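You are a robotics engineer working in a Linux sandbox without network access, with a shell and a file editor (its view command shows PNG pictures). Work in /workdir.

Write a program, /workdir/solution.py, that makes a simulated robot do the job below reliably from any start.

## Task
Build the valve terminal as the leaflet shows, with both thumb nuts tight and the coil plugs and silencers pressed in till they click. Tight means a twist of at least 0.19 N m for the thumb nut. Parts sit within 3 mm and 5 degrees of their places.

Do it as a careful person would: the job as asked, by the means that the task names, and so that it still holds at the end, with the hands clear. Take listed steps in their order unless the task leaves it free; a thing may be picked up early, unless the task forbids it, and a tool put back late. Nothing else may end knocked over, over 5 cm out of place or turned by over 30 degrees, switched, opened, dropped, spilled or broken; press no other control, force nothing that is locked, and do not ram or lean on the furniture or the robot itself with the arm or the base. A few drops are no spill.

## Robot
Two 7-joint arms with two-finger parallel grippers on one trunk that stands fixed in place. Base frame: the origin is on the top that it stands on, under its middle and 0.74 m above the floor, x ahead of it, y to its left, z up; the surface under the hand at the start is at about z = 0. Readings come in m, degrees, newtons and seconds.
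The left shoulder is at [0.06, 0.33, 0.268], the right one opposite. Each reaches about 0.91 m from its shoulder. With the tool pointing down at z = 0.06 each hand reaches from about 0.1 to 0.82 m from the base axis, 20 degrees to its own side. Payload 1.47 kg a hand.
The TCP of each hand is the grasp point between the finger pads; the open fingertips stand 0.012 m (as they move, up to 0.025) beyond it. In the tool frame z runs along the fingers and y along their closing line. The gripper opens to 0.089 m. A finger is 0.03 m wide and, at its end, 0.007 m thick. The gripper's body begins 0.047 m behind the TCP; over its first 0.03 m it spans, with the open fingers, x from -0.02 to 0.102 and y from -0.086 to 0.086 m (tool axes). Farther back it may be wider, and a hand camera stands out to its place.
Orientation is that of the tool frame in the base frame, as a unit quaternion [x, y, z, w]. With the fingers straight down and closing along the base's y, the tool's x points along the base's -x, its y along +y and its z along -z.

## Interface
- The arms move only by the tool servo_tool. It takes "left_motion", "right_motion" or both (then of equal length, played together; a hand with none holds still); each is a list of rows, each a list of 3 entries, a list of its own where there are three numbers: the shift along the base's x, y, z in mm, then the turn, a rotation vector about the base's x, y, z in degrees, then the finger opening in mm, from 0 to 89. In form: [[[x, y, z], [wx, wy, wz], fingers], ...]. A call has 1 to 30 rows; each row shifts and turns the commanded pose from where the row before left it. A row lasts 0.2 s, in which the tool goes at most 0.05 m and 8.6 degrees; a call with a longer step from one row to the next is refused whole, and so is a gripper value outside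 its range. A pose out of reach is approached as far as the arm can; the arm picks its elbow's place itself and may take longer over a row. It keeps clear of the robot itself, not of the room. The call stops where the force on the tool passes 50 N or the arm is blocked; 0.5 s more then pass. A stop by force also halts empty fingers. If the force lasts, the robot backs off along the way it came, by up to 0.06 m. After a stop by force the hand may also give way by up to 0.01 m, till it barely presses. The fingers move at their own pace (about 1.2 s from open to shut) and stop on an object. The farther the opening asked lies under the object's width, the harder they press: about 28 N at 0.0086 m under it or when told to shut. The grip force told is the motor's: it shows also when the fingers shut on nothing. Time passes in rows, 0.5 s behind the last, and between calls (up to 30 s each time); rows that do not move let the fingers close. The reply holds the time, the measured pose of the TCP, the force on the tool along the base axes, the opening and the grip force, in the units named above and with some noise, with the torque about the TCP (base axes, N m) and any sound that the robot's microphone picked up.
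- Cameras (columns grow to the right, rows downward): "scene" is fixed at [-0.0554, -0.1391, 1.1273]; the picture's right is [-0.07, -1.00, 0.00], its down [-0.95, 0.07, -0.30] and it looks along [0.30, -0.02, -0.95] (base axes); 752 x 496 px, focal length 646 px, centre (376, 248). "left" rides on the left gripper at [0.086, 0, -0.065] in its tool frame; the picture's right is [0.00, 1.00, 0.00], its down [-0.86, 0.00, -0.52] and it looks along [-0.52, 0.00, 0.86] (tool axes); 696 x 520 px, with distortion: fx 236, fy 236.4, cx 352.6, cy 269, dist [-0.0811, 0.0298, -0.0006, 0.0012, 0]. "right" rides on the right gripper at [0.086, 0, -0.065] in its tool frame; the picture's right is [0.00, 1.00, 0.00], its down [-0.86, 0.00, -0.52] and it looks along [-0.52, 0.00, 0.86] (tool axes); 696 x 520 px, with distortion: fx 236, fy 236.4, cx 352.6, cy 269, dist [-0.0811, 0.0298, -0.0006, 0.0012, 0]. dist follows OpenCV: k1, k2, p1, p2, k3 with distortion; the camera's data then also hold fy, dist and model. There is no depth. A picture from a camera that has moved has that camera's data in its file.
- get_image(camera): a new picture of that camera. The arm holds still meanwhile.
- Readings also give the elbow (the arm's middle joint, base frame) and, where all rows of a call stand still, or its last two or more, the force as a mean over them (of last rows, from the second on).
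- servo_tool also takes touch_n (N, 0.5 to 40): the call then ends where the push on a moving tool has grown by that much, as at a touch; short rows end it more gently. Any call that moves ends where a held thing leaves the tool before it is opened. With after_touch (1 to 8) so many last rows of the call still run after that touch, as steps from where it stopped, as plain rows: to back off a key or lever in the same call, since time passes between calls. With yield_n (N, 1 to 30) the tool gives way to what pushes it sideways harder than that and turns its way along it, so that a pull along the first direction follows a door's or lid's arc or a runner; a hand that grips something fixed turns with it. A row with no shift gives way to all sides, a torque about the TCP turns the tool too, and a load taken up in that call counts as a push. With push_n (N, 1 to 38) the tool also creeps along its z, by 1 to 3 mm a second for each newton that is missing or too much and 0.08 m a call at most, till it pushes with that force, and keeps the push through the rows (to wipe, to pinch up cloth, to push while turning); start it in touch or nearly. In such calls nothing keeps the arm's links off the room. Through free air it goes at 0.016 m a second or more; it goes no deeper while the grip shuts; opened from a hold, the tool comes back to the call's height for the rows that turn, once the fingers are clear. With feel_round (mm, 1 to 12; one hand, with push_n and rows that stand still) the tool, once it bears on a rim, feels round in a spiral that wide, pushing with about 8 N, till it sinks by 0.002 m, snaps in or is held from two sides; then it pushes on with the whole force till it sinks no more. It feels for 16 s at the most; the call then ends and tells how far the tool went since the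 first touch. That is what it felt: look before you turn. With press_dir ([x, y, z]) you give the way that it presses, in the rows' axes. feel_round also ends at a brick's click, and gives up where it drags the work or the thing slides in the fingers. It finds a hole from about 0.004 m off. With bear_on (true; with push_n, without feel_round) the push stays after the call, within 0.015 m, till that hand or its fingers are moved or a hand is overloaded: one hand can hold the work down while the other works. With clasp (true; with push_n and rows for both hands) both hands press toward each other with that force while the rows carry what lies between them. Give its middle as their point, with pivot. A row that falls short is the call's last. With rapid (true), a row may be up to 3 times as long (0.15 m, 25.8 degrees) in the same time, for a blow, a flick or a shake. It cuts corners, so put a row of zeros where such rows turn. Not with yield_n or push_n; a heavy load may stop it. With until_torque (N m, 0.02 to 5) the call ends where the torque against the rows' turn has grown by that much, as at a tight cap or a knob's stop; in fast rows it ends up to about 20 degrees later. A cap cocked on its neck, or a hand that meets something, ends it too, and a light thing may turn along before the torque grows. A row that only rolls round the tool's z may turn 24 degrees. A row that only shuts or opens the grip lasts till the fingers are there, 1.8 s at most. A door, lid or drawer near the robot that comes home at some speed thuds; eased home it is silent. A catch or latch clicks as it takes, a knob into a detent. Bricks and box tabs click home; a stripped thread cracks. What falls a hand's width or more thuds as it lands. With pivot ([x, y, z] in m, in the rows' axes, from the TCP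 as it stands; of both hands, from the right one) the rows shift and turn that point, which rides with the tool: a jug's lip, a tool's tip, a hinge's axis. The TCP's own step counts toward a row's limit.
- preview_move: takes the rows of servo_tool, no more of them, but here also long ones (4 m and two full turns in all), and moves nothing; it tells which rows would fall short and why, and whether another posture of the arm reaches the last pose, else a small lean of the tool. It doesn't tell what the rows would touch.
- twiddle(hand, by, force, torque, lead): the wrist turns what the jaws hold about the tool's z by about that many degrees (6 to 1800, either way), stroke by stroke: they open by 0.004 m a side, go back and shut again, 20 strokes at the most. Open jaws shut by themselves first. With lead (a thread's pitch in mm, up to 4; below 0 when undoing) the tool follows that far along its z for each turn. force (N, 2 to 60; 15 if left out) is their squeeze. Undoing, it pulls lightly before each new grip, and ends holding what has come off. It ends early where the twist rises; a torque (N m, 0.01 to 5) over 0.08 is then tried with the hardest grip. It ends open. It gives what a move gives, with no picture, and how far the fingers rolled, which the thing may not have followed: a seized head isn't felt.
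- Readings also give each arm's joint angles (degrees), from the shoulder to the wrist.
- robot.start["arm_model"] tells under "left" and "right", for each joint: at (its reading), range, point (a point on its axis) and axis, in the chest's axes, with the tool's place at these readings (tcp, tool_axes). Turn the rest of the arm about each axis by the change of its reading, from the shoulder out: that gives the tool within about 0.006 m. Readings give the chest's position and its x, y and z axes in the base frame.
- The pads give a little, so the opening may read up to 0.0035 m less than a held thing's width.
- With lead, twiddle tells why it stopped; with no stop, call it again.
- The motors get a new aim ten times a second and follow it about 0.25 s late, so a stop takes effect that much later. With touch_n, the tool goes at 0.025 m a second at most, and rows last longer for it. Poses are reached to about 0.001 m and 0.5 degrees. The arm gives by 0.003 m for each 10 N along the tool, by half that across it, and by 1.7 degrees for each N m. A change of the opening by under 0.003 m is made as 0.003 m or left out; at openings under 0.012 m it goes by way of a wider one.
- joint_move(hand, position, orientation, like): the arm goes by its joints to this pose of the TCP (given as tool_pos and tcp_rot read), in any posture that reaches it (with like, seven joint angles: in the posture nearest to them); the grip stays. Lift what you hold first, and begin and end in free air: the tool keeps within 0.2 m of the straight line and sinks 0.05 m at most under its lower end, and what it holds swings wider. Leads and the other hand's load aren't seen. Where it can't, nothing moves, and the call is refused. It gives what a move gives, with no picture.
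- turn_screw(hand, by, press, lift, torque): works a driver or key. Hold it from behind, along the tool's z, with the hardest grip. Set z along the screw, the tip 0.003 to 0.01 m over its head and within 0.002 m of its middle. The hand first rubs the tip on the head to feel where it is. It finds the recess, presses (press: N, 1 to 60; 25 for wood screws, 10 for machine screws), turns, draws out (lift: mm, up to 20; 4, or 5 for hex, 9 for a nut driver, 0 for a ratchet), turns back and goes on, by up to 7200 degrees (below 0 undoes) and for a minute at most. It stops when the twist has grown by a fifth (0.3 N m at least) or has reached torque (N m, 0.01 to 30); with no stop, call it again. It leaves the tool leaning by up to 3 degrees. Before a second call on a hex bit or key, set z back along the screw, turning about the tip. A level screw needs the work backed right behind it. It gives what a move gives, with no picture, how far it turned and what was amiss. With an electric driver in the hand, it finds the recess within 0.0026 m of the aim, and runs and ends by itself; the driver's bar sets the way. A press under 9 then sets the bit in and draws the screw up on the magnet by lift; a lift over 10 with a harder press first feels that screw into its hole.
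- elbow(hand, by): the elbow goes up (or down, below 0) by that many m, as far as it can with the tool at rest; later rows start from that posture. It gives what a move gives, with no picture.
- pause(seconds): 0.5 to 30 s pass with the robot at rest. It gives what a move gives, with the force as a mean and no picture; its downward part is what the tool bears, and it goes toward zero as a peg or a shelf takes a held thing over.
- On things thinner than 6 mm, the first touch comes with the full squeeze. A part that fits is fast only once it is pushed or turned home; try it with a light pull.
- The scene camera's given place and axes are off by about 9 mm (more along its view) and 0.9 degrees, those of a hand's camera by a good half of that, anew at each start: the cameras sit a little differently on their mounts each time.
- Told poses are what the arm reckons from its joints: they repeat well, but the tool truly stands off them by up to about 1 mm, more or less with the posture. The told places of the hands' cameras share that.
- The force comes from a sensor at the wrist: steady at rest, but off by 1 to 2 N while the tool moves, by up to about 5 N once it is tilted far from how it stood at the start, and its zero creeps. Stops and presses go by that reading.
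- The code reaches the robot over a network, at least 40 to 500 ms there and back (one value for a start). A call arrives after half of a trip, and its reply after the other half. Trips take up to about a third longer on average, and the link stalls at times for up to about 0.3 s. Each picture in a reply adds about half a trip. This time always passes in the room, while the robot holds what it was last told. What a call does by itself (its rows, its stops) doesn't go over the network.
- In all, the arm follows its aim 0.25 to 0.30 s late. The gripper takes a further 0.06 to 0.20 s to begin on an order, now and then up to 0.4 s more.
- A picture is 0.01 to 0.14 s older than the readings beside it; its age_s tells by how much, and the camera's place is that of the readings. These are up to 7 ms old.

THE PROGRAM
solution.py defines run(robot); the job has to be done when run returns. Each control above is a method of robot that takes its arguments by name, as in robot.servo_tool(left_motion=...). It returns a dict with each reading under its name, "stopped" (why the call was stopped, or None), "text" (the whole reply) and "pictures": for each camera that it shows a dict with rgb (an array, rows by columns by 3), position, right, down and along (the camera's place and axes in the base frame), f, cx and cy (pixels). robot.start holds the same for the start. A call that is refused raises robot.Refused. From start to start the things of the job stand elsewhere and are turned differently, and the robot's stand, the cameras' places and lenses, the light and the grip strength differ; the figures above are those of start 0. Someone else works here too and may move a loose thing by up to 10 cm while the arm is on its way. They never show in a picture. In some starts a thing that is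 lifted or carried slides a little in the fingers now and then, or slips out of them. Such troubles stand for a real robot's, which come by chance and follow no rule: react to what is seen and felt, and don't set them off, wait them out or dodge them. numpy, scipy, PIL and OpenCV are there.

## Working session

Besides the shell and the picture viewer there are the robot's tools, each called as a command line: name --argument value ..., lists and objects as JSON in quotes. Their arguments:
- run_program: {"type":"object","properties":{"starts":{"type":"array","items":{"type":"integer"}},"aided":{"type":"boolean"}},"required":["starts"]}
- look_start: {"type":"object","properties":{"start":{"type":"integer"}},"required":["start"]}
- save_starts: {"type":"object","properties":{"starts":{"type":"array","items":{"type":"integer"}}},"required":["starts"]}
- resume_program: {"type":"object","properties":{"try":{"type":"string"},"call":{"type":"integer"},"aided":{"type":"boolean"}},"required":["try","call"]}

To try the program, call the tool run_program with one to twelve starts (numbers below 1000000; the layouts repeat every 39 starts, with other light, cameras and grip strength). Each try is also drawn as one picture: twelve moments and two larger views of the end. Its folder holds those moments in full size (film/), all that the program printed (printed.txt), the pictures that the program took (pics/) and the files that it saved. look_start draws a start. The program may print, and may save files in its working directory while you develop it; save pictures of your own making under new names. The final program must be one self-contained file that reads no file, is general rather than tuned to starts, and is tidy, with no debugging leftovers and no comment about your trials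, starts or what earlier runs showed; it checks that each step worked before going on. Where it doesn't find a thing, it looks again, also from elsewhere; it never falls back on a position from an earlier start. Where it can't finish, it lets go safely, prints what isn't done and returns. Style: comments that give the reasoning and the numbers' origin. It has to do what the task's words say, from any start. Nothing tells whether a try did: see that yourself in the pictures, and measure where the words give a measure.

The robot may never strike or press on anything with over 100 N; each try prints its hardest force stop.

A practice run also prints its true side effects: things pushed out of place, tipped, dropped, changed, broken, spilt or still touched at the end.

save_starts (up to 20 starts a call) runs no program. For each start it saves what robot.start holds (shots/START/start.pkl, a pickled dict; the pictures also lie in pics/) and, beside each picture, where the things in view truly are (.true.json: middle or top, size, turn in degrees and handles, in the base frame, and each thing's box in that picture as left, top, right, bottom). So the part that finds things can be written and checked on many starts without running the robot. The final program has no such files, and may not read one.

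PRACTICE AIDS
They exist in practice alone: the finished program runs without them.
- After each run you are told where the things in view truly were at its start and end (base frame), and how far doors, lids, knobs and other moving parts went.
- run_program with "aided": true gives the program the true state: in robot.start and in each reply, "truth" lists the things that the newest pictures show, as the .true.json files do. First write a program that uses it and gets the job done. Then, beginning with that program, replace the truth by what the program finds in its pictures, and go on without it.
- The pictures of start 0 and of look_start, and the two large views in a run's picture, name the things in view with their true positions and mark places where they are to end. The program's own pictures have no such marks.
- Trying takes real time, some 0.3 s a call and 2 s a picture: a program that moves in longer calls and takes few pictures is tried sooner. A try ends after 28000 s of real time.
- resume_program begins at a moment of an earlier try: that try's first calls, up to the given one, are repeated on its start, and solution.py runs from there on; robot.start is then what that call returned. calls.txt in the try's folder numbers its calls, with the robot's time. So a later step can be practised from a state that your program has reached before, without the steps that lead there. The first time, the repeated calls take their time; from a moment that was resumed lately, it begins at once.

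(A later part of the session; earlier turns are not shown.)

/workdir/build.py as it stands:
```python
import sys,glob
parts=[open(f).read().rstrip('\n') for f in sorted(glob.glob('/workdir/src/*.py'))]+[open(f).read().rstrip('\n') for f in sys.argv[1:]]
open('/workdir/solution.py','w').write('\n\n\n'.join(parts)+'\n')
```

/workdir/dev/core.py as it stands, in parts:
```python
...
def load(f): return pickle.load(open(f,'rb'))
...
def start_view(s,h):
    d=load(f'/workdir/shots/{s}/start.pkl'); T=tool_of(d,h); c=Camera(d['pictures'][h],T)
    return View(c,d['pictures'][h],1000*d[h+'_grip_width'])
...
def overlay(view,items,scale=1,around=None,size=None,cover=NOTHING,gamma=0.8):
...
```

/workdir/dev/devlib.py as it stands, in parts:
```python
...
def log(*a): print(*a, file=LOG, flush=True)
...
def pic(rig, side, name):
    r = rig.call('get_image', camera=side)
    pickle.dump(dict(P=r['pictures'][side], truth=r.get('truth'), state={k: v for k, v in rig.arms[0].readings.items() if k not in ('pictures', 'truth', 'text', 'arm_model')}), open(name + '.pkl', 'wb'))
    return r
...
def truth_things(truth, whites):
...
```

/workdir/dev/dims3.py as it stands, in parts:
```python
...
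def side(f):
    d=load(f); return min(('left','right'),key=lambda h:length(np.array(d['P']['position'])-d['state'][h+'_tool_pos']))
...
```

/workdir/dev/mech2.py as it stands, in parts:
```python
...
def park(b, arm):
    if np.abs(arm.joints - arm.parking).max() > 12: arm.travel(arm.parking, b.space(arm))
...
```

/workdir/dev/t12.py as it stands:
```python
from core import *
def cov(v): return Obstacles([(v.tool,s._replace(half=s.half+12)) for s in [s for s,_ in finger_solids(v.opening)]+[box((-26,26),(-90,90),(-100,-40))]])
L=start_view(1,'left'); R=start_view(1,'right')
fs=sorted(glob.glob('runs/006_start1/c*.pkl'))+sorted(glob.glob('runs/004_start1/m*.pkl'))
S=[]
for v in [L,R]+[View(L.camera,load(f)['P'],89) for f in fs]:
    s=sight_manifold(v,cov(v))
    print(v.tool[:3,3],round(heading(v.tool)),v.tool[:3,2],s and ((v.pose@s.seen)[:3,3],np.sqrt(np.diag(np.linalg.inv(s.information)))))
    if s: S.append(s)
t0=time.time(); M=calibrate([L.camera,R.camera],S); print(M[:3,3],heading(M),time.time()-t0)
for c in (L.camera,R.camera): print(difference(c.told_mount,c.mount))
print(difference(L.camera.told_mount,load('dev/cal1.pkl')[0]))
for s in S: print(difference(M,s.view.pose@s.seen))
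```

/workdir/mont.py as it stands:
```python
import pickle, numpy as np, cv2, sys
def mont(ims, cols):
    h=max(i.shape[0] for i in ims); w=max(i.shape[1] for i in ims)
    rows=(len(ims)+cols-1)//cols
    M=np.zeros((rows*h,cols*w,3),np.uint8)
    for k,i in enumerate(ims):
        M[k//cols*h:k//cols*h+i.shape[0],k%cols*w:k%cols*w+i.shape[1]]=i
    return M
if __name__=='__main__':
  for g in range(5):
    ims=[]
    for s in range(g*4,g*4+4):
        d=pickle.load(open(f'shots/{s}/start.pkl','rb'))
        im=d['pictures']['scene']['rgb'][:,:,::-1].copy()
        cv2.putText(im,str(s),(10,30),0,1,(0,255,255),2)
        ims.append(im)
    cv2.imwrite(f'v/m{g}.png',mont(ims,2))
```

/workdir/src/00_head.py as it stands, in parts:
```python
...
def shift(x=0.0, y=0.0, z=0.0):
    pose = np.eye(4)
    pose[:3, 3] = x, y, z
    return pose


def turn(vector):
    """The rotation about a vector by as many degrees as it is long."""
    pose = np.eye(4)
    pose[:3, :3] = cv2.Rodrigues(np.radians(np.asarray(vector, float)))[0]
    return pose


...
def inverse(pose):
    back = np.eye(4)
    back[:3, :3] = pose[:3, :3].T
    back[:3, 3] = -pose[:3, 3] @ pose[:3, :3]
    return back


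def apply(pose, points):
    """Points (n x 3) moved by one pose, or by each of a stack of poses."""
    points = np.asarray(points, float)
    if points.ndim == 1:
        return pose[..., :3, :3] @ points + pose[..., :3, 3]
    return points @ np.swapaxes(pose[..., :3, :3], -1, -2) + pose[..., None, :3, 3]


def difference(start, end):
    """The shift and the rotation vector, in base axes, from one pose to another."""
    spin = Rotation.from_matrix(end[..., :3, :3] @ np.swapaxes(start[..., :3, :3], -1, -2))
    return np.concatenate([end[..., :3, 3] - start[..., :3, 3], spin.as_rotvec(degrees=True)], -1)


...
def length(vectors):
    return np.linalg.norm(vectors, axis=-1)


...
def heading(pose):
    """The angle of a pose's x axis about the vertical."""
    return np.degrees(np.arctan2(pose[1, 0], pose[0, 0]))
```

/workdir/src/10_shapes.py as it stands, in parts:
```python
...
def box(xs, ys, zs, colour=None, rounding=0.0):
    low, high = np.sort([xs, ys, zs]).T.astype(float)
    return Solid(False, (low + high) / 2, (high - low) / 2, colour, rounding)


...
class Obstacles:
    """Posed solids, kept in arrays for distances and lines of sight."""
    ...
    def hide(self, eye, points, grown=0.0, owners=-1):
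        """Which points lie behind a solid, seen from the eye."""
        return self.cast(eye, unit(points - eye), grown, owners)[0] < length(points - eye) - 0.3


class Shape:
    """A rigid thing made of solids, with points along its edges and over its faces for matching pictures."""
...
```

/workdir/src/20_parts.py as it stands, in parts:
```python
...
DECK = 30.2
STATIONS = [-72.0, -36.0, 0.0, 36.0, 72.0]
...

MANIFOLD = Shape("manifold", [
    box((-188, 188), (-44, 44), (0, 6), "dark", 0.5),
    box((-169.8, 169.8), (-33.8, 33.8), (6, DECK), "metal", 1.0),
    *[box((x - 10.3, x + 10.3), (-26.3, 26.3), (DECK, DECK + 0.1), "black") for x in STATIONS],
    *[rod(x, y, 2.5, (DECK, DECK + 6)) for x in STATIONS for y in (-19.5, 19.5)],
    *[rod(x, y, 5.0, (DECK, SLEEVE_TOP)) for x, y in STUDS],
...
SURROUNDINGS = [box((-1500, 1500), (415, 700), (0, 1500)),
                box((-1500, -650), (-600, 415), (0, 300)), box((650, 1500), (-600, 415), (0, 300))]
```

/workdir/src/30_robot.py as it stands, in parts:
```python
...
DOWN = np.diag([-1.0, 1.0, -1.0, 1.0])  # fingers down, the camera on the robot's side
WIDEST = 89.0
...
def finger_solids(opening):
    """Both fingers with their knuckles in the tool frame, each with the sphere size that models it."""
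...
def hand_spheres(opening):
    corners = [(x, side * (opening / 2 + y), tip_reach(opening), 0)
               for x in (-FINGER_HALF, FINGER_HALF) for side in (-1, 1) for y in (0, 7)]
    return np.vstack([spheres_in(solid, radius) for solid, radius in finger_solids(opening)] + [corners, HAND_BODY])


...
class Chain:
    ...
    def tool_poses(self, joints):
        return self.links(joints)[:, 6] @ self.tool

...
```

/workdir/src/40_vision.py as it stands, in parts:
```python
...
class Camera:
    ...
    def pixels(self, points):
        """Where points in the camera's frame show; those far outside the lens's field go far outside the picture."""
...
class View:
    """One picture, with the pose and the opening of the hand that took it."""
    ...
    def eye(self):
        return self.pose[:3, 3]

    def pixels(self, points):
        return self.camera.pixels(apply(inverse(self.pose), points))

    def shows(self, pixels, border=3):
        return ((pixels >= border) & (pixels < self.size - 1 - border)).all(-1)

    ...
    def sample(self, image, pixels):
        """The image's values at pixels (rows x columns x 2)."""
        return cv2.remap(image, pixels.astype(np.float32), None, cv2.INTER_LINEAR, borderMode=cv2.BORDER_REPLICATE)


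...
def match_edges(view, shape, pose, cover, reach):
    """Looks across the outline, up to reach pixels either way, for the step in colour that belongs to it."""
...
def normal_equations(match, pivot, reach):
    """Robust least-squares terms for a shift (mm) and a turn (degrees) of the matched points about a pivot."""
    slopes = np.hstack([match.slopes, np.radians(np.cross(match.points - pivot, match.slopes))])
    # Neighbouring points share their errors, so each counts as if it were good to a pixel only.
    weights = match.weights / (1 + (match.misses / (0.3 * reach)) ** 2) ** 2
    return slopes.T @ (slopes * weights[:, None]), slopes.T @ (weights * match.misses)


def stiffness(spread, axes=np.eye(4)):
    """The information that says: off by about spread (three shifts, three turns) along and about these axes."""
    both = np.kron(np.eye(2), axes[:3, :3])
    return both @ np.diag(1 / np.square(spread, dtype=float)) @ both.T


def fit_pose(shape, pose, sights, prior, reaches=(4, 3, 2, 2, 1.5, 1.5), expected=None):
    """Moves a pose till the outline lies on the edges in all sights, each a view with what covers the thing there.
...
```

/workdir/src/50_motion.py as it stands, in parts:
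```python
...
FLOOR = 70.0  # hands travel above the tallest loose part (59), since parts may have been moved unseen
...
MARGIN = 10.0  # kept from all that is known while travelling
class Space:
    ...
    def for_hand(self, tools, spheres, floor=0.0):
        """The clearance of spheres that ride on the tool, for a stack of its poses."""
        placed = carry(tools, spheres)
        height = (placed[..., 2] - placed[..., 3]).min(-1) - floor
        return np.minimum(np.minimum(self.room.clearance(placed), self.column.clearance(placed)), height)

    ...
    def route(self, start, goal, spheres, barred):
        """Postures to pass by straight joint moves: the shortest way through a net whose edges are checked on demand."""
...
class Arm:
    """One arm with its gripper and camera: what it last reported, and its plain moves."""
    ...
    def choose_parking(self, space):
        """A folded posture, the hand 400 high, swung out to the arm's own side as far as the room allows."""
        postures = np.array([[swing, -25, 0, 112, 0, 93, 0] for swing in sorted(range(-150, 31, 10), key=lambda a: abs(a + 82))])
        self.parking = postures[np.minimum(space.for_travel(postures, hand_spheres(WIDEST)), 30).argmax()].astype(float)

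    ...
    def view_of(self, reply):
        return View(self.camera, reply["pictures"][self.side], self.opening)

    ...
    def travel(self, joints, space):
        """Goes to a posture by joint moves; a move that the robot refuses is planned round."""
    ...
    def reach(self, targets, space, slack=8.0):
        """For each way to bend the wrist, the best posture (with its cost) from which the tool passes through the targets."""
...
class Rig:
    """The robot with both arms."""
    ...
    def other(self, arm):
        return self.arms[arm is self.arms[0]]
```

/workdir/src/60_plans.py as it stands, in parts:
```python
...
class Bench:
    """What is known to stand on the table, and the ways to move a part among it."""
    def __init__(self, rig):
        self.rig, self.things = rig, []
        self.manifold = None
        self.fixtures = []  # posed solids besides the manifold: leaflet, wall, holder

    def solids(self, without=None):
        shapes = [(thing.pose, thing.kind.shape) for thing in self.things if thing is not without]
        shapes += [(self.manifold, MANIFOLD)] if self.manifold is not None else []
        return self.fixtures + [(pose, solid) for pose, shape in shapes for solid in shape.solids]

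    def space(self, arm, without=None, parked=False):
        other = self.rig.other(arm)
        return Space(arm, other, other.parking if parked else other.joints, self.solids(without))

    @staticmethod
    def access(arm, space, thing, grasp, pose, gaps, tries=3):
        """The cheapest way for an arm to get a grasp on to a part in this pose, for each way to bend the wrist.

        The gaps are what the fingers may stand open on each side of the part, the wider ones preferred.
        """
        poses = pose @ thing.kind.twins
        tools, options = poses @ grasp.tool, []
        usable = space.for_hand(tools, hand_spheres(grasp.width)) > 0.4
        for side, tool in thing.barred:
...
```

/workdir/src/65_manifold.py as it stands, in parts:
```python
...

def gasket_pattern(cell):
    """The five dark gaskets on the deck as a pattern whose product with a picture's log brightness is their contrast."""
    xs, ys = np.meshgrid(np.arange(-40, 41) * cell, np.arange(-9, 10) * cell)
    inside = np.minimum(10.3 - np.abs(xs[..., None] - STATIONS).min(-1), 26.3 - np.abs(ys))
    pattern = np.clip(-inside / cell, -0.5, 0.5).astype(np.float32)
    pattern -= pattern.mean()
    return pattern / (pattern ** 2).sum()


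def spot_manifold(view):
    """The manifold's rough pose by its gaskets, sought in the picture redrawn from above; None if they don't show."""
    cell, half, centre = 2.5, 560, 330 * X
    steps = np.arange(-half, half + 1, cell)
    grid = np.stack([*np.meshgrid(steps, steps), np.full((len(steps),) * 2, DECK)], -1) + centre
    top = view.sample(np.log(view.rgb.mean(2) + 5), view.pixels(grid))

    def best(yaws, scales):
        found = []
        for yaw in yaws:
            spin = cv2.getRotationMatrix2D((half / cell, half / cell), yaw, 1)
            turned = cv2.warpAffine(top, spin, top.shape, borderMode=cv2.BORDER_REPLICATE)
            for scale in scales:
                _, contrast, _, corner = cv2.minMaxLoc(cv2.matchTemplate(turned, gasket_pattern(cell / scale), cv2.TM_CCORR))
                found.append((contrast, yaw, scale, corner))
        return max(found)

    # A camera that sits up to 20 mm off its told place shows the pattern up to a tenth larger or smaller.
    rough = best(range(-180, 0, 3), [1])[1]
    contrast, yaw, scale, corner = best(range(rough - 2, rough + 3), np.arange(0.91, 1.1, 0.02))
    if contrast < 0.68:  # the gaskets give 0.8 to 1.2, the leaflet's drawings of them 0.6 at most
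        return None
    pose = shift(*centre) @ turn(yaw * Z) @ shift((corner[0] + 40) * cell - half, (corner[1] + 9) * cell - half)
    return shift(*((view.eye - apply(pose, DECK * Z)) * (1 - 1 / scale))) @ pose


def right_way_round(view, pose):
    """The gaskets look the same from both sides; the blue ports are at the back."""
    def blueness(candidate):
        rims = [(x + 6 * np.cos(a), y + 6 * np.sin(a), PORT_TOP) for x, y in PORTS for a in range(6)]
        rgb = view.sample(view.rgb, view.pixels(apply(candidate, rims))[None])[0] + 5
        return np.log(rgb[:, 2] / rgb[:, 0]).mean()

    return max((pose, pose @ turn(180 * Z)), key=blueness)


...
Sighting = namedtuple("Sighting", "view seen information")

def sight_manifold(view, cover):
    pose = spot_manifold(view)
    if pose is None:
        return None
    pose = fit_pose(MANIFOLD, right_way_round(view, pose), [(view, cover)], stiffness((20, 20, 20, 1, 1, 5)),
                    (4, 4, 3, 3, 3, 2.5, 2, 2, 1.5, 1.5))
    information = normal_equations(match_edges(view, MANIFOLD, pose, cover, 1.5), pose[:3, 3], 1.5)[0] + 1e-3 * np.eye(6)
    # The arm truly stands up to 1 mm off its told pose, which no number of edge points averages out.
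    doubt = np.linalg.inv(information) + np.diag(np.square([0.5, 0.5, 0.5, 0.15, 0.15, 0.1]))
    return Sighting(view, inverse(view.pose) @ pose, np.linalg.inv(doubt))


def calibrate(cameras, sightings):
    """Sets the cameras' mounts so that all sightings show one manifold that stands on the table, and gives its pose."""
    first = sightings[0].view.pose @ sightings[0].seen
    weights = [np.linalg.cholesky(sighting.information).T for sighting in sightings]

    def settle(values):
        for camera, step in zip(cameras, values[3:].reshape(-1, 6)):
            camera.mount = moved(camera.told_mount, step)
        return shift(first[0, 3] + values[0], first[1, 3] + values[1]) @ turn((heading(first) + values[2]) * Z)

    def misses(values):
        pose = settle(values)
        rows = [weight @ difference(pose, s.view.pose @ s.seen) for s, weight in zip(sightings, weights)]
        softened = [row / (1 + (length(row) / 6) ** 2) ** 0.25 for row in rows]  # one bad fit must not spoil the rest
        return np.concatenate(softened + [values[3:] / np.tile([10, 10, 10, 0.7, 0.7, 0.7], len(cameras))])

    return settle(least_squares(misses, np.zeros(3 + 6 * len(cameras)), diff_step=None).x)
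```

```bash
cd /workdir && python - <<'E'
p='src/65_manifold.py'; s=open(p).read()
s=s.replace('''    top = view.sample(np.log(view.rgb.mean(2) + 5), view.pixels(grid))
''','''    pixels = view.pixels(grid)
    top = view.sample(np.log(view.rgb.mean(2) + 5), pixels)
    top[~view.shows(pixels)] = np.median(top[view.shows(pixels)])
''')
s=s.replace('''    pose = fit_pose(MANIFOLD, right_way_round(view, pose), [(view, cover)], stiffness((20, 20, 20, 1, 1, 5)),
                    (4, 4, 3, 3, 3, 2.5, 2, 2, 1.5, 1.5))
    information = normal_equations(match_edges(view, MANIFOLD, pose, cover, 1.5), pose[:3, 3], 1.5)[0] + 1e-3 * np.eye(6)
''','''    # The gaskets alone come first: the many parallel edges round the deck are easily taken for each other.
    prior = stiffness((20, 20, 20, 0.7, 0.7, 5))
    pose = fit_pose(GASKETS, right_way_round(view, pose), [(view, cover)], prior, (4, 3, 3, 2, 2))
    pose = fit_pose(MANIFOLD, pose, [(view, cover)], prior, (2.5, 2.5, 2, 2, 1.5, 1.5))
    match = match_edges(view, MANIFOLD, pose, cover, 1.5)
    print(len(match.misses), (match.weights * (np.abs(match.misses) < 0.6)).mean().round(2), end=' ')
    if (match.weights * (np.abs(match.misses) < 0.6)).sum() < max(200, 0.45 * len(match.misses)):
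        return None
    information = normal_equations(match, pose[:3, 3], 1.5)[0] + 1e-3 * np.eye(6)
''')
open(p,'w').write(s)
p='src/20_parts.py'; s=open(p).read()
s=s.replace('''MANIFOLD = Shape("manifold", [''','''GASKETS = Shape("gaskets", [box((x - 10.3, x + 10.3), (-26.3, 26.3), (DECK, DECK + 0.1), "black") for x in STATIONS], spacing=2.0)
MANIFOLD = Shape("manifold", [''').replace('''    *[box((x - 10.3, x + 10.3), (-26.3, 26.3), (DECK, DECK + 0.1), "black") for x in STATIONS],
''','''    *GASKETS.solids,
''')
open(p,'w').write(s)
E
python dev/t12.py | cut -c1-110
```

```text
1225 0.88 [380.6  94.  379.1] -180 [-0. -0. -1.] (array([292.96,  65.85,  16.75]), array([0.51, 0.51, 0.61, 0.
1190 0.9 [ 352.  -172.4  353.8] 180 [-0. -0. -1.] (array([289.17,  71.26,  10.18]), array([0.51, 0.57, 0.65, 0
733 0.75 [283.04  80.19 136.42] 180 [-0. -0. -1.] (array([293.25,  64.43,  16.29]), array([0.51, 0.5 , 0.52, 0
719 0.79 [286.92  69.19 136.07] -140 [-0. -0. -1.] (array([298.46,  61.49,  16.45]), array([0.51, 0.5 , 0.52, 
819 0.81 [230.84  80.43 221.51] -180 [-0.  0. -1.] (array([292.62,  65.43,  15.41]), array([0.53, 0.51, 0.54, 
845 0.5 [298.88  83.13 136.1 ] -90 [-0. -0. -1.] (array([301.82,  63.41,  16.55]), array([0.51, 0.51, 0.54, 0.
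902 0.43 [299.48  54.38 137.7 ] -90 [-0.    0.32 -0.95] None
0 nan [285.13 176.53 115.07] -120 [ 0.12  0.2  -0.97] None
639 0.87 [249.6  200.05 114.81] -180 [ 0.4  -0.   -0.91] (array([286.02,  64.18,  10.49]), array([0.52, 0.51, 
760 0.81 [244.8   80.39 111.89] 180 [ 0.45 -0.   -0.89] (array([286.11,  65.11,  10.69]), array([0.51, 0.5 , 0
725 0.15 [248.93 -29.82 114.17] -180 [ 0.4   0.   -0.92] None
739 0.14 [293.52   3.99 119.32] 150 [-0.01 -0.   -1.  ] None
861 0.4 [334.78  80.29  83.15] 180 [-0.44  0.   -0.9 ] None
0 nan [292.8  219.42 119.25] 180 [ 0.  0. -1.] None
705 0.77 [293.18 150.12 118.93] -180 [ 0.  0. -1.] (array([292.88,  64.28,  15.48]), array([0.51, 0.5 , 0.51, 
726 0.71 [292.58  80.12 118.81] -180 [-0.  0. -1.] (array([293.36,  64.24,  16.31]), array([0.51, 0.5 , 0.51, 
0 nan [293.05   0.47 119.4 ] -180 [ 0. -0. -1.] None
0 nan [293.74 -70.4  118.85] -180 [-0.  0. -1.] None
0 nan [262.72 199.66 106.04] -180 [ 0.33  0.   -0.94] None
718 0.84 [261.87  79.88 105.27] 180 [ 0.32 -0.   -0.95] (array([288.15,  64.66,  12.75]), array([0.51, 0.5 , 0
0 nan [263.19 -49.77 105.81] 180 [ 0.32 -0.   -0.95] None
651 0.77 [328.27 200.15  96.25] 180 [-0.36  0.   -0.93] (array([298.68,  63.85,  17.24]), array([0.51, 0.51, 0
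766 0.36 [328.87  79.56  96.05] 180 [-0.36  0.   -0.93] None
643 0.41 [329.84 -49.88  95.25] -180 [-0.37 -0.01 -0.93] None
[298.94  68.7    0.  ] -89.69805981631298 0.29961609840393066
[-5.27  4.75 16.36  0.34 -0.16 -0.34]
[-14.21  -0.89   8.94   0.26   0.35  -0.46]
[-6.79  6.74 16.61  0.37 -0.15 -0.25]
[ 0.58 -0.61  0.54 -0.06 -0.79 -0.04]
[-0.01 -0.    0.03  0.   -0.13 -0.02]
[ 0.13 -0.09  0.25  0.01 -0.1   0.02]
[ 1.24 -0.26  0.4   0.09  0.28  0.05]
[-0.28  0.79 -0.47  0.21  0.22 -0.15]
[-1.22  0.45  0.39  0.04  0.04  0.1 ]
[-0.71 -0.36 -0.89 -0.02  0.16 -0.14]
[-0.36  0.55 -1.02  0.08 -0.01 -0.03]
[ 0.19 -0.11 -0.12 -0.04  0.14 -0.01]
[ 0.23 -0.15  0.28 -0.02 -0.14  0.05]
[-0.11  0.22 -0.57 -0.05  0.25  0.08]
[ 0.3  -0.4   0.63  0.   -0.05  0.06]/workdir/src/65_manifold.py:63: RuntimeWarning: Mean of empty slice.
  print(len(match.misses), (match.weights * (np.abs(match.misses) < 0.6)).mean().round(2), end=' ')
numpy/_core/_methods.py:144: RuntimeWarning: invalid value encountered in scalar divide
  ret = ret.dtype.type(ret / rcount)
```

```bash
cd /workdir && cat > dev/t13.py <<'E'
from core import *
def cov(v): return Obstacles([(v.tool,s._replace(half=s.half+12)) for s in [s for s,_ in finger_solids(v.opening)]+[box((-26,26),(-90,90),(-100,-40))]])
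L=start_view(1,'left')
fs=sorted(glob.glob('runs/006_start1/c*.pkl'))+sorted(glob.glob('runs/004_start1/m*.pkl'))
mount,devs,M=load('dev/cal1.pkl'); L.camera.mount=mount; print(M[:3,3],heading(M)); print(np.array(devs)[:8])
ims=[]
for k in (3,4):
    v=View(L.camera,load(fs[k])['P'],89)
    p=fit_pose(MANIFOLD,M,[(v,cov(v))],stiffness((2,2,2,.3,.3,1)),(2,2,1.5,1.5)); print(difference(M,p))
    m=match_edges(v,MANIFOLD,p,cov(v),1.5); print((m.weights*(np.abs(m.misses)<0.6)).mean())
    for s in np.unique(m.solids): print('  ',s,(m.solids==s).sum(),m.weights[m.solids==s].mean().round(2),np.median(m.misses[m.solids==s]).round(2),(np.abs(m.misses[m.solids==s])<0.6).mean().round(2))
    ims.append(overlay(v,[(MANIFOLD,p)],3,p[:3,3],(240,380)))
    ims.append(overlay(v,[],3,p[:3,3],(240,380)))
cv2.imwrite('v/out.png',mont(ims[:2],2))
E
python dev/t13.py
```

```text
[299.86  70.54   0.  ] -89.79359870754277
[[-0.16  0.1  -0.15  0.04  0.03 -0.01]
 [-0.09 -0.03 -0.19 -0.04  0.01 -0.02]
 [ 0.09 -0.19  0.15 -0.12 -0.04  0.08]
 [ 0.23 -0.02 -0.28  0.01 -0.03 -0.03]
 [ 0.09 -0.04 -0.34 -0.04 -0.02 -0.04]
 [ 0.11 -0.11 -0.03  0.   -0.01  0.03]
 [ 0.2   0.12  0.34 -0.02 -0.05  0.12]
 [ 0.03 -0.31  0.44 -0.1  -0.02  0.04]]
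[ 0.17  0.07  0.25 -0.08 -0.45  0.01]
0.8320107
   0 271 0.93 0.42 0.72
   1 307 0.98 -0.12 0.79
   2 70 1.0 -0.28 1.0
   3 70 1.0 -0.04 1.0
   4 72 1.0 -0.07 1.0
   5 70 1.0 -0.03 1.0
   6 70 1.0 -0.02 1.0
   23 27 1.0 -0.04 1.0
[ 0.13  0.35  0.23  0.09 -0.06  0.05]
0.74106205
   0 238 1.0 0.82 0.28
   1 293 0.95 -0.05 0.82
   2 65 1.0 -0.17 1.0
   3 70 1.0 -0.02 1.0
   4 72 1.0 -0.07 1.0
   5 70 1.0 -0.18 1.0
   6 70 1.0 0.03 1.0
   23 27 1.0 -0.14 0.96
```

View /workdir/v/out.png

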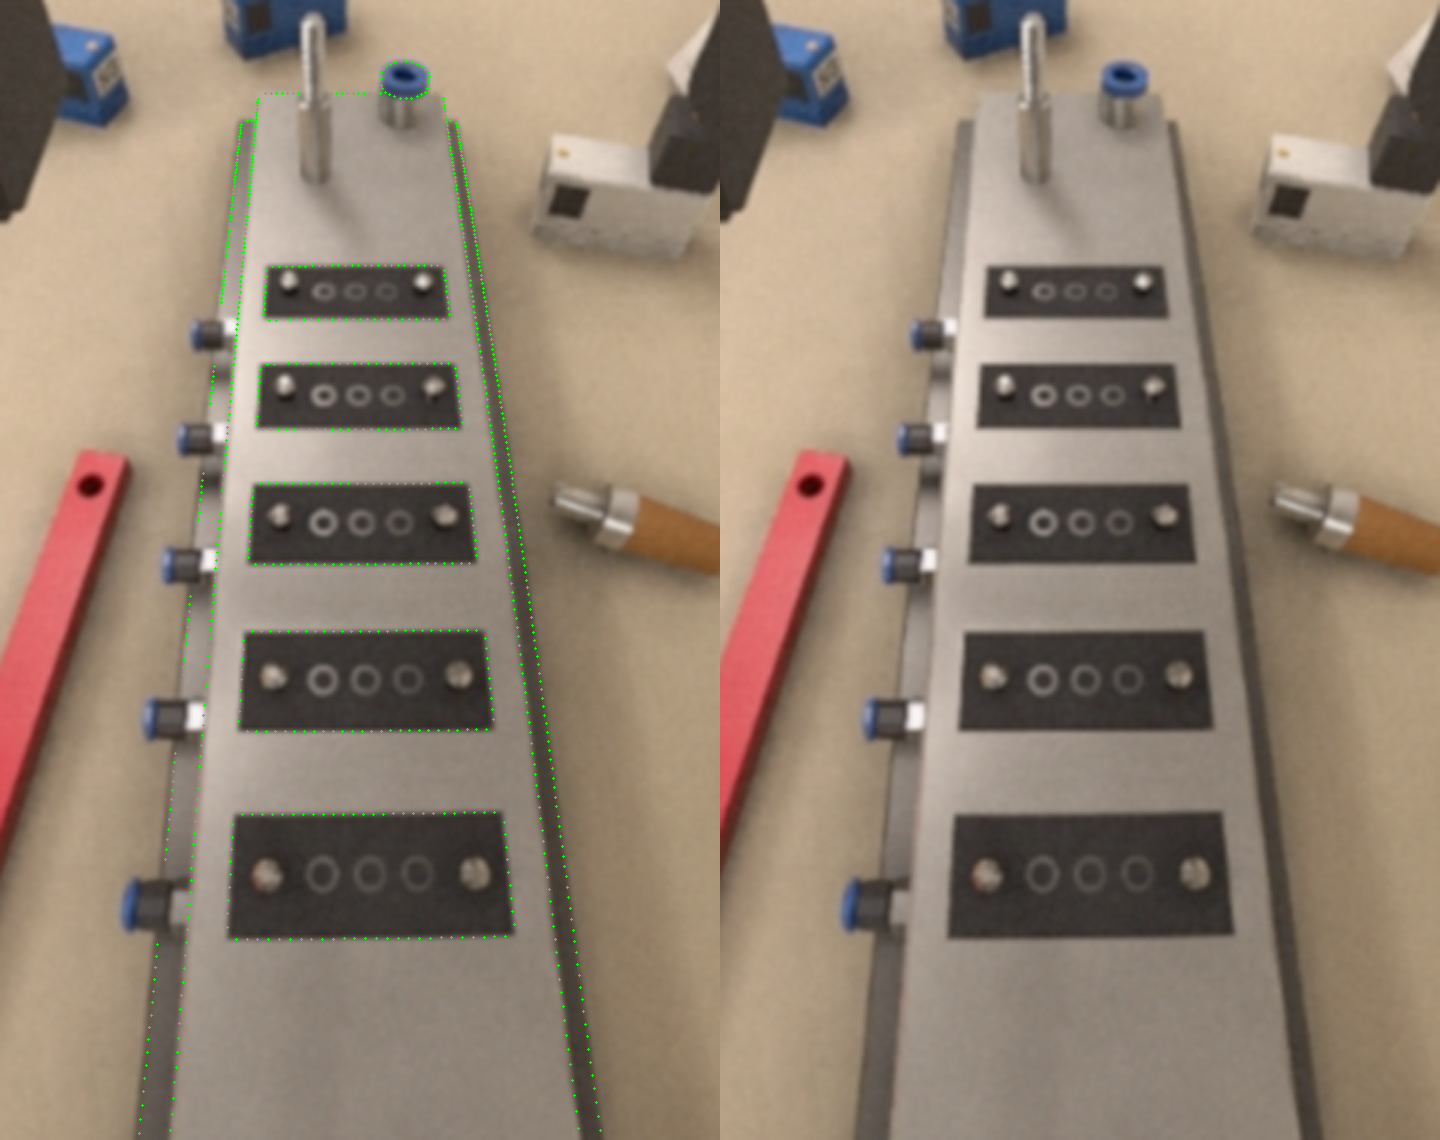

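```bash
cd /workdir && python - <<'E'
p='src/65_manifold.py'; s=open(p).read()
old=s[s.index("def gasket_pattern"):s.index("def right_way_round")]
new='''def spot_manifold(view):
    """The manifold's rough pose by its five dark gaskets, sought in the picture redrawn from above; None if they don't show."""
    cell, half, centre = 3.0, 190, 330 * X  # the stations then lie 12 cells apart
    steps = np.arange(-half, half + 1) * cell
    pixels = view.pixels(np.stack([*np.meshgrid(steps, steps), np.full((len(steps),) * 2, DECK)], -1) + centre)
    top = view.sample(np.log(view.rgb.mean(2) + 5), pixels)

    def best(yaws, scales):
        found = []
        for yaw, scale in itertools.product(yaws, scales):
            spin = cv2.getRotationMatrix2D((half, half), yaw, 1 / scale)
            turned = cv2.warpAffine(top, spin, top.shape, borderMode=cv2.BORDER_REPLICATE)
            gasket, deck = cv2.blur(turned, (7, 17)), cv2.blur(turned, (5, 17))
            sides = np.array([np.roll(deck, at + side, 1) - np.roll(gasket, at, 1) for at in range(-24, 25, 12) for side in (-6, 6)])
            _, contrast, _, middle = cv2.minMaxLoc(np.minimum(sides.mean(0), sides.min(0) + 0.3))
            found.append((contrast, yaw, scale, middle))
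        return max(found)

    # A camera that sits up to 20 mm off its told place shows the pattern up to a tenth larger or smaller.
    rough = best(range(-180, 0, 4), (0.95, 1.05))[1]
    contrast, yaw, scale, middle = best(range(rough - 3, rough + 4), np.arange(0.89, 1.12, 0.02))
    print(round(contrast, 2), end=' ')
    if contrast < 0.45:  # the gaskets give 0.8 to 1.2, the leaflet's drawings of them 0.6 at most
        return None
    pose = shift(*centre) @ turn(yaw * Z) @ shift(*((np.array(middle) - half) * cell * scale))
    return shift(*((view.eye - apply(pose, DECK * Z)) * (1 - 1 / scale))) @ pose


'''
s=s.replace(old,new); open(p,'w').write(s)
E
python dev/t12.py 2>&1 | cut -c1-110; cat > dev/t14.py <<'E'
from core import *
def cov(v): return Obstacles([(v.tool,s._replace(half=s.half+12)) for s in [s for s,_ in finger_solids(v.opening)]+[box((-26,26),(-90,90),(-100,-40))]])
for s in range(20):
    for h in ('left','right'):
        v=start_view(s,h); t0=time.time(); g=sight_manifold(v,cov(v)); print(s,h,g and ((v.pose@g.seen)[:3,3],round(heading(v.pose@g.seen),1)),round(time.time()-t0,1))
E
python dev/t14.py
```

```text
0.88 1225 0.88 [380.6  94.  379.1] -180 [-0. -0. -1.] (array([292.96,  65.85,  16.75]), array([0.51, 0.51, 0.6
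0.91 1190 0.9 [ 352.  -172.4  353.8] 180 [-0. -0. -1.] (array([289.17,  71.26,  10.18]), array([0.51, 0.57, 0.
1.01 733 0.75 [283.04  80.19 136.42] 180 [-0. -0. -1.] (array([293.25,  64.43,  16.29]), array([0.51, 0.5 , 0.
0.99 719 0.79 [286.92  69.19 136.07] -140 [-0. -0. -1.] (array([298.45,  61.49,  16.45]), array([0.51, 0.5 , 0
0.91 819 0.82 [230.84  80.43 221.51] -180 [-0.  0. -1.] (array([292.62,  65.43,  15.41]), array([0.53, 0.51, 0
0.97 846 0.88 [298.88  83.13 136.1 ] -90 [-0. -0. -1.] (array([306.14,  63.34,  16.66]), array([0.5 , 0.51, 0.
0.96 901 0.72 [299.48  54.38 137.7 ] -90 [-0.    0.32 -0.95] (array([305.77,  58.75,  13.42]), array([0.51, 0.
0.3 [285.13 176.53 115.07] -120 [ 0.12  0.2  -0.97] None
0.96 639 0.87 [249.6  200.05 114.81] -180 [ 0.4  -0.   -0.91] (array([286.02,  64.18,  10.49]), array([0.52, 0
1.02 760 0.81 [244.8   80.39 111.89] 180 [ 0.45 -0.   -0.89] (array([286.11,  65.11,  10.69]), array([0.51, 0.
0.86 647 0.8 [248.93 -29.82 114.17] -180 [ 0.4   0.   -0.92] (array([287.03,  65.25,  12.53]), array([0.52, 0.
0.9 706 0.81 [293.52   3.99 119.32] 150 [-0.01 -0.   -1.  ] (array([290.76,  69.21,  16.52]), array([0.51, 0.5
0.86 826 0.71 [334.78  80.29  83.15] 180 [-0.44  0.   -0.9 ] (array([300.41,  64.63,  17.48]), array([0.5 , 0.
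0.94 641 0.76 [292.8  219.42 119.25] 180 [ 0.  0. -1.] (array([292.5 ,  64.08,  15.72]), array([0.51, 0.51, 0.
0.97 705 0.77 [293.18 150.12 118.93] -180 [ 0.  0. -1.] (array([292.88,  64.28,  15.48]), array([0.51, 0.5 , 0
1.02 726 0.71 [292.58  80.12 118.81] -180 [-0.  0. -1.] (array([293.36,  64.24,  16.31]), array([0.51, 0.5 , 0
0.98 702 0.71 [293.05   0.47 119.4 ] -180 [ 0. -0. -1.] (array([293.17,  64.75,  16.66]), array([0.51, 0.51, 0
0.92 629 0.79 [293.74 -70.4  118.85] -180 [-0.  0. -1.] (array([293.73,  64.5 ,  17.28]), array([0.51, 0.5 , 0
0.97 594 0.88 [262.72 199.66 106.04] -180 [ 0.33  0.   -0.94] (array([287.64,  64.02,  11.92]), array([0.52, 0
0.95 718 0.84 [261.87  79.88 105.27] 180 [ 0.32 -0.   -0.95] (array([288.15,  64.66,  12.75]), array([0.51, 0.
0.9 566 0.86 [263.19 -49.77 105.81] 180 [ 0.32 -0.   -0.95] (array([288.68,  64.76,  13.91]), array([0.52, 0.5
0.94 651 0.77 [328.27 200.15  96.25] 180 [-0.36  0.   -0.93] (array([298.68,  63.85,  17.24]), array([0.51, 0.
0.91 749 0.72 [328.87  79.56  96.05] 180 [-0.36  0.   -0.93] (array([299.68,  64.05,  17.79]), array([0.5 , 0.
0.91 632 0.79 [329.84 -49.88  95.25] -180 [-0.37 -0.01 -0.93] (array([300.36,  64.17,  18.58]), array([0.51, 0
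[300.31  70.67   0.  ] -89.82315149946368 0.4397153854370117
[-6.89  6.83 16.49  0.34 -0.15 -0.23]
[-15.03   1.09   8.96   0.25   0.35  -0.34]
[-6.79  6.74 16.61  0.37 -0.15 -0.25]
[ 0.68 -0.5   0.42 -0.06 -0.77 -0.02]
[-0.01 -0.01  0.03  0.01 -0.13 -0.02]
[ 0.32 -0.17  0.1   0.01 -0.09  0.03]
[-0.16  0.23  0.25  0.08  0.29  0.06]
[-0.11  0.61 -0.62  0.2   0.23 -0.14]
[-0.22  0.01  0.38 -0.1  -1.    0.03]
[  -0.51    0.29    0.33   -0.07    0.2  -179.91]
[-0.82 -0.4  -0.49  0.02  0.17 -0.12]
[-0.28  0.5  -0.44  0.13 -0.   -0.01]
[-0.15  0.72 -0.1   0.19  0.13 -0.03]
[-0.5   0.21 -0.22  0.1   0.18 -0.1 ]
[-0.45  0.28 -0.27  0.16 -0.4  -0.11]
[ 0.15 -0.38  0.41 -0.08  0.04  0.05]
[ 0.23 -0.17 -0.26 -0.04  0.15  0.01]
[ 0.4  -0.21  0.14 -0.02 -0.13  0.07]
[-0.11  0.24 -0.01  0.02  0.16  0.06]
[0.13 0.04 0.19 0.02 0.   0.12]
[-0.2  -0.42 -0.11 -0.09  0.15  0.08]
[ 0.04  0.16 -0.2  -0.01  0.25  0.09]
[0.33 0.27 0.06 0.06 0.15 0.21]
[ 0.11 -0.47  0.03 -0.04 -0.03  0.08]
[ 0.39 -0.26  0.08 -0.01 -0.3   0.08]
[ 0.13 -0.26  0.29  0.07 -0.14 -0.02]
0.83 1149 0.81 0 left (array([ 296.86, -235.15,    1.73]), np.float64(-90.2)) 1.7
0.72 760 0.85 0 right (array([ 296.94, -226.14,   -2.42]), np.float64(-89.5)) 1.9
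0.88 1225 0.88 1 left (array([292.96,  65.85,  16.75]), np.float64(-90.1)) 1.8
0.91 1190 0.9 1 right (array([289.17,  71.26,  10.18]), np.float64(-90.2)) 2.3
0.83 1187 0.8 2 left (array([293.12,  74.77,   8.04]), np.float64(-90.4)) 1.6
0.97 1199 0.93 2 right (array([307.38,  64.46, -11.95]), np.float64(-89.7)) 1.6
0.85 1192 0.88 3 left (array([303.04,  71.97,  -6.26]), np.float64(-90.0)) 1.9
0.89 1171 0.92 3 right (array([306.6 ,  68.37, -13.67]), np.float64(-90.1)) 2.3
0.93 1203 0.69 4 left (array([292.67,  70.11,   6.16]), np.float64(-90.5)) 2.0
0.93 1094 0.72 4 right (array([299.89,  72.5 ,  -1.65]), np.float64(-90.0)) 2.2
0.48 546 0.37 5 left None 2.1
0.74 748 0.97 5 right (array([ 308.12, -229.27,  -10.54]), np.float64(-90.6)) 2.3
0.85 1188 0.79 6 left (array([239.53,  78.31,  16.31]), np.float64(-90.2)) 1.6
0.97 1203 0.68 6 right (array([250.9 ,  69.41,   3.59]), np.float64(-89.7)) 1.2
0.83 1172 0.86 7 left (array([296.41, 122.13,  -0.96]), np.float64(-89.3)) 1.2
0.93 1188 0.89 7 right (array([296.02, 121.27,   4.32]), np.float64(-89.7)) 1.2
0.85 1189 0.78 8 left (array([ 302.32, -134.57,    0.2 ]), np.float64(-90.0)) 1.5
0.9 1149 0.88 8 right (array([ 311.81, -128.29,  -13.36]), np.float64(-90.4)) 1.2
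0.93 1204 0.74 9 left (array([296.9,  68.7,  11.9]), np.float64(-89.9)) 1.3
0.82 1136 0.88 9 right (array([302.22,  73.47,   7.03]), np.float64(-90.4)) 1.2
0.9 1173 0.86 10 left (array([294.92, 120.41,  18.67]), np.float64(-89.8)) 1.3
1.02 1203 0.71 10 right (array([303.46, 120.5 ,  -6.64]), np.float64(-90.3)) 1.2
0.85 1191 0.77 11 left (array([292.49,  78.31,   2.19]), np.float64(-90.4)) 1.2
1.0 1178 0.92 11 right (array([297.55,  64.13,  -4.98]), np.float64(-90.3)) 1.9
0.91 1167 0.89 12 left (array([316.05, 175.75, -14.16]), np.float64(-89.1)) 2.5
0.95 1200 0.64 12 right (array([305.05, 173.01,   0.28]), np.float64(-90.5)) 2.6
0.84 1192 0.8 13 left (array([293.4 ,  70.45,   6.58]), np.float64(-89.9)) 2.2
1.01 1204 0.73 13 right (array([299.89,  67.62,  -0.39]), np.float64(-90.2)) 2.4
0.88 1172 0.8 14 left (array([311.77,  72.03,  -0.83]), np.float64(-89.4)) 2.6
1.02 1050 0.87 14 right (array([304.48,  67.86,   4.19]), np.float64(-90.2)) 1.7
0.88 1032 0.92 15 left (array([333.8 , 192.95,  -4.37]), np.float64(-134.5)) 2.5
0.81 1192 0.62 15 right (array([329.18, 194.3 ,  -7.8 ]), np.float64(-134.9)) 2.7
0.87 1227 0.89 16 left (array([256.32, -80.54,  -2.32]), np.float64(-90.2)) 2.2
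0.36 16 right None 2.5
0.87 1158 0.89 17 left (array([301.01,  69.89,   2.55]), np.float64(-89.9)) 2.7
0.96 1189 0.91 17 right (array([299.98,  70.53,   2.11]), np.float64(-89.8)) 2.1
0.78 1156 0.82 18 left (array([305.74, 175.06,  -1.75]), np.float64(-90.0)) 2.5
0.94 1194 0.82 18 right (array([297.83, 174.22,  -2.26]), np.float64(-89.8)) 1.8
0.85 1209 0.82 19 left (array([299.87,  68.97,   0.68]), np.float64(-90.2)) 1.2
0.89 1188 0.87 19 right (array([304.92,  77.4 ,  -3.64]), np.float64(-89.7)) 2.1
```

```bash
cd /workdir && python - <<'E'
p='src/65_manifold.py'; s=open(p).read()
s=s.replace("def spot_manifold(view):","def spot_manifold(view, yaws):")
s=s.replace("best(range(-180, 0, 4), (0.95, 1.05))[1]","best(yaws, (0.95, 1.05))[1]").replace("best(range(rough - 3, rough + 4), np","best(rough + np.arange(-3.0, 4), np")
s=s.replace("    print(round(contrast, 2), end=' ')\n","").replace("    print(len(match.misses), (match.weights * (np.abs(match.misses) < 0.6)).mean().round(2), end=' ')\n","")
s=s.replace("if contrast < 0.45:  # the gaskets give 0.8 to 1.2, the leaflet's drawings of them 0.6 at most","if contrast < 0.55:  # the gaskets are darker than the deck by 0.7 to 1 in log brightness")
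s=s.replace('''        rgb = view.sample(view.rgb, view.pixels(apply(candidate, rims))[None])[0] + 5
        return np.log(rgb[:, 2] / rgb[:, 0]).mean()
''','''        pixels = view.pixels(apply(candidate, rims))
        rgb = view.sample(view.rgb, pixels[None])[0] + 5
        return (np.log(rgb[:, 2] / rgb[:, 0]).clip(0) * view.shows(pixels)).sum()
''')
s=s.replace('''def sight_manifold(view, cover):
    pose = spot_manifold(view)
    if pose is None:
        return None
''','''def sight_manifold(view, cover, known):
    """Measures the manifold in one picture; a known pose, if there is one, narrows the search for its heading."""
    pose = spot_manifold(view, np.arange(-180.0, 0, 4) if known is None else [heading(known)])
    if pose is None:
        return None
    pose = right_way_round(view, pose) if known is None else pose
''').replace("fit_pose(GASKETS, right_way_round(view, pose), ","fit_pose(GASKETS, pose, ").replace(", diff_step=None","").replace("max(200, 0.45 * len","max(200, 0.5 * len")
open(p,'w').write(s)
p='src/20_parts.py'; s=open(p).read()
s+='''# The leaflet stands like a tent about 260 behind the manifold, turned by up to 15 degrees; till it is found, this is kept free.
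LEAFLET_ZONE = [(shift(y=100) @ turn(-20 * X), box((-290, 290), (0, 40), (0, 285))), (np.eye(4), box((-290, 290), (200, 415), (0, 268)))]
'''
open(p,'w').write(s)
p='src/60_plans.py'; s=open(p).read()
s=s.replace('''        self.fixtures = []  # posed solids besides the manifold: leaflet, wall, holder
''','''        self.fixtures = []  # posed solids besides the manifold: the leaflet, the wall and the side tables
''')
s=s.replace('''    @staticmethod
    def access(''','''    def park(self, arm):
        if np.abs(arm.joints - arm.parking).max() > 15:
            arm.travel(arm.parking, self.space(arm))

    def send(self, arm, joints, without=None):
        """Takes an arm to a posture, with the other one out of its way."""
        self.park(self.rig.other(arm))
        arm.travel(joints, self.space(arm, without))

    @staticmethod
    def access(''')
open(p,'w').write(s)
E
cat > src/70_lookout.py <<'E'
# ---------------------------------------------------------------- looking about

Viewpoint = namedtuple("Viewpoint", "cost arm joints tool")


class Lookout:
    """Takes the pictures, and keeps what the bench knows in step with them."""

    def __init__(self, bench):
        self.bench, self.rig = bench, bench.rig
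        self.sightings = []

    def viewpoints(self, arm, point, height, ahead):
        """From all round, the postures with the fingers down that have a point this far below and ahead of the camera."""
        space, mount = self.bench.space(arm, parked=True), arm.camera.told_mount
        place = shift(-ahead, 0, height) @ DOWN @ shift(*-mount[:3, 3])
        tools = np.array([shift(*point) @ turn(yaw * Z) @ place for yaw in range(0, 360, 30)])
        found = []
        for tool in tools[space.for_hand(tools, hand_spheres(WIDEST), FLOOR - MARGIN) > MARGIN + 2]:
            eye = (tool @ mount)[:3, 3]
            if not any(solids.hide(eye, point[None])[0] for solids in (space.room, space.column)):
                found += [Viewpoint(cost, arm, joints, tool) for joints, cost in arm.reach([tool], space).values()]
        return found

    def sight(self, arm, view):
        """Measures the manifold in a picture and adjusts it, and the cameras, to all measures so far."""
        cover = Obstacles((view.tool, solid) for solid in arm.cover(12))
        sighting = sight_manifold(view, cover, self.bench.manifold)
        if sighting:
            self.sightings.append(sighting)
            self.bench.manifold = calibrate([each.camera for each in self.rig.arms], self.sightings)

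    def begin(self):
        """Finds the manifold, and has each camera see it from three more sides to learn where that camera really sits."""
        bench, views = self.bench, []
        for arm in self.rig.arms:
            views.append((arm, arm.view_of(self.rig.robot.start)))
            self.sight(*views[-1])
        bench.fixtures = [(bench.manifold, solid) for solid in SURROUNDINGS]
        bench.fixtures += [(bench.manifold @ pose, solid) for pose, solid in LEAFLET_ZONE]
        for arm in self.rig.arms:
            arm.choose_parking(bench.space(arm))
        for arm in self.rig.arms[::-1]:
            options = [option for x in (-90, 0, 90) for option in self.viewpoints(arm, apply(bench.manifold, (x, 0, 45)), 210, 50)]
            for _ in range(6):
                if sum(sighting.view.camera is arm.camera for sighting in self.sightings) > 3:
                    break
                taken = np.array([view.tool for each, view in views if each is arm])

                def sameness(option):
                    steps = difference(taken, np.broadcast_to(option.tool, taken.shape))
                    return option.cost - (0.1 * length(steps[:, :2]).clip(0, 150) + 0.6 * length(steps[:, 3:]).clip(0, 70)).min()

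                bench.send(arm, min(options, key=sameness).joints)
                views.append((arm, arm.look()))
                self.sight(*views[-1])
        return views
E
cat > dev/col1.py <<'E'
_look = Arm.look
def _saved(self):
    rig = self.rig; rig.np = getattr(rig, 'np', 0) + 1
    r = pic(rig, self.side, '%03d_%s' % (rig.np, self.side[0]))
    for u in r.get('truth') or []: TRUTH[u['name'], tuple(u['centre'])] = u
    return self.view_of(r)
Arm.look = _saved
TRUTH = {}
def run(robot):
    rig = Rig(robot); b = Bench(rig); lo = Lookout(b); t0 = time.time()
    pickle.dump(robot.start, open('start.pkl', 'wb'))
    for u in robot.start['truth']: TRUTH[u['name'], tuple(u['centre'])] = u
    lo.begin(); M = b.manifold
    log('M', M[:3, 3], heading(M), [difference(a.camera.told_mount, a.camera.mount) for a in rig.arms])
    for s in lo.sightings: log(difference(M, s.view.pose @ s.seen))
    pickle.dump((M, [a.camera.mount for a in rig.arms]), open('cal.pkl', 'wb'))
    b.things, fx = truth_things(list(TRUTH.values()), []); b.fixtures = b.fixtures[:3] + fx
    jobs = [(apply(M, (x, y, 5)), 260, 60) for x in (-380, 0, 380) for y in (-200, 80)]
    seen = set()
    for t in b.things:
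        if t.kind not in seen: seen.add(t.kind); jobs.append((t.middle + 35 * Z, 130, 86))
    todo = []
    for p, h, a in jobs:
        o = [v for arm in rig.arms for v in lo.viewpoints(arm, p, h, a)]
        if o: todo.append(min(o, key=lambda v: v.cost))
        else: log('NO VIEW', p)
    for v in sorted(todo, key=lambda v: (v.arm.side, v.joints[0])):
        try: b.send(v.arm, v.joints); v.arm.look()
        except Setback as e: log('SETBACK', e)
    pickle.dump(TRUTH, open('truth.pkl', 'wb'))
    print('real', time.time() - t0, 'sim', rig.arms[0].readings['t'])
E
python build.py dev/devlib.py dev/col1.py && python - <<'E'
import sys; sys.path.insert(0,'dev')
from core import *
for s in (0,5,15,16):
    class R: start=load(f'shots/{s}/start.pkl')
    rig=Rig(R); b=Bench(rig); lo=Lookout(b)
    def send(arm,j,without=None):
        o=rig.other(arm)
        if np.abs(o.joints-o.parking).max()>15: print(' park',o.side,len(b.space(o).route(o.joints,o.parking,hand_spheres(89),set())),o.parking[0]); o.joints=o.parking
        print(' go',arm.side,j.round(),len(b.space(arm).route(arm.joints,j,hand_spheres(89),set())),arm.chain.tool_poses(j[None])[0,:3,3],round(heading(arm.chain.tool_poses(j[None])[0]))); arm.joints=j
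    b.send=send
    def look(self):
        v=self.view_of(R.start); v.tool=self.chain.tool_poses(self.joints[None])[0]; v.fake=1; return v
    Arm.look=look
    _s=lo.sight
    def sight(arm,v):
        if hasattr(v,'fake'): lo.sightings.append(Sighting(v,inverse(v.pose)@b.manifold,np.eye(6)))
        else: _s(arm,v)
    lo.sight=sight
    t0=time.time(); lo.begin(); print(s,time.time()-t0)
E
```

```text
 park left 2 -80.0
 go right [ 45. -29.  -0. 151.  -0.  59. 105.] 2 [ 279.03 -108.36  190.4 ] -60
 go right [ 32. -32.  -0. 152.  -0.  60. -88.] 1 [ 314.06 -171.04  190.4 ] 120
 go right [  9. -42.  -0. 159.  -0.  64. 129.] 1 [ 315.65 -288.85  190.41] -120
 park right 1 -80.0
 go left [68. 21.  0. 96. -0. 63.  8.] 2 [ 278.14 -198.26  189.9 ] -60
 go left [ 67.  13.   0. 107.  -0.  60.  97.] 1 [ 265.11 -158.46  189.9 ] 30
 go left [ 68.  44.   0.  60.  -0.  76. -52.] 1 [ 315.09 -287.74  189.9 ] -120
0 5.229536056518555
 park left 2 -80.0
 go right [ 44. -26.   0. 148.  -0.  58. 104.] 2 [ 294.26 -105.51  190.6 ] -60
 go right [ 15. -42.  -0. 159.  -0.  64. -75.] 1 [ 310.44 -263.91  190.61] 90
 go right [ 25. -32.   1. 152.   1.  59. 146.] 1 [ 329.8 -196.1  190.6] -120
 park right 1 -80.0
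 go left [ 62.   7.   0. 115.  -0.  58.   2.] 2 [ 293.73 -106.31  190.03] -60
 go left [ 60.  35.  12.  75.  -7.  70. 132.] 1 [ 293.21 -258.78  190.03] 60
 go left [ 67.  45.   0.  58.  -0.  77. -53.] 1 [ 327.87 -286.04  190.03] -120
 go left [ 65.  11.   0. 110.   0.  59.  65.] 1 [ 275.92 -137.67  190.03] 0
5 8.317457914352417
 park left 1 -80.0
 go right [ 61.  18.   0. 100.  -0.  62. -29.] 1 [331.81 155.61 190.53] 90
 go right [ 63.  54.   0.  42.  -0.  84. 123.] 1 [378.09 286.29 190.53] -60
 go right [ 69.   6.   0. 116.  -0.  58.  69.] 1 [233.18 127.77 190.53] 0Traceback (most recent call last):
  File "<stdin>", line 19, in <module>
  File "/workdir/src/70_lookout.py", line 54, in begin
    bench.send(arm, min(options, key=sameness).joints)
    ~~~~~~~~~~^^^^^^^^^^^^^^^^^^^^^^^^^^^^^^^^^^^^^^^^
  File "<stdin>", line 8, in send
  File "/workdir/src/50_motion.py", line 76, in route
    raise Setback("no free way for the arm")
core.Setback: no free way for the arm
```

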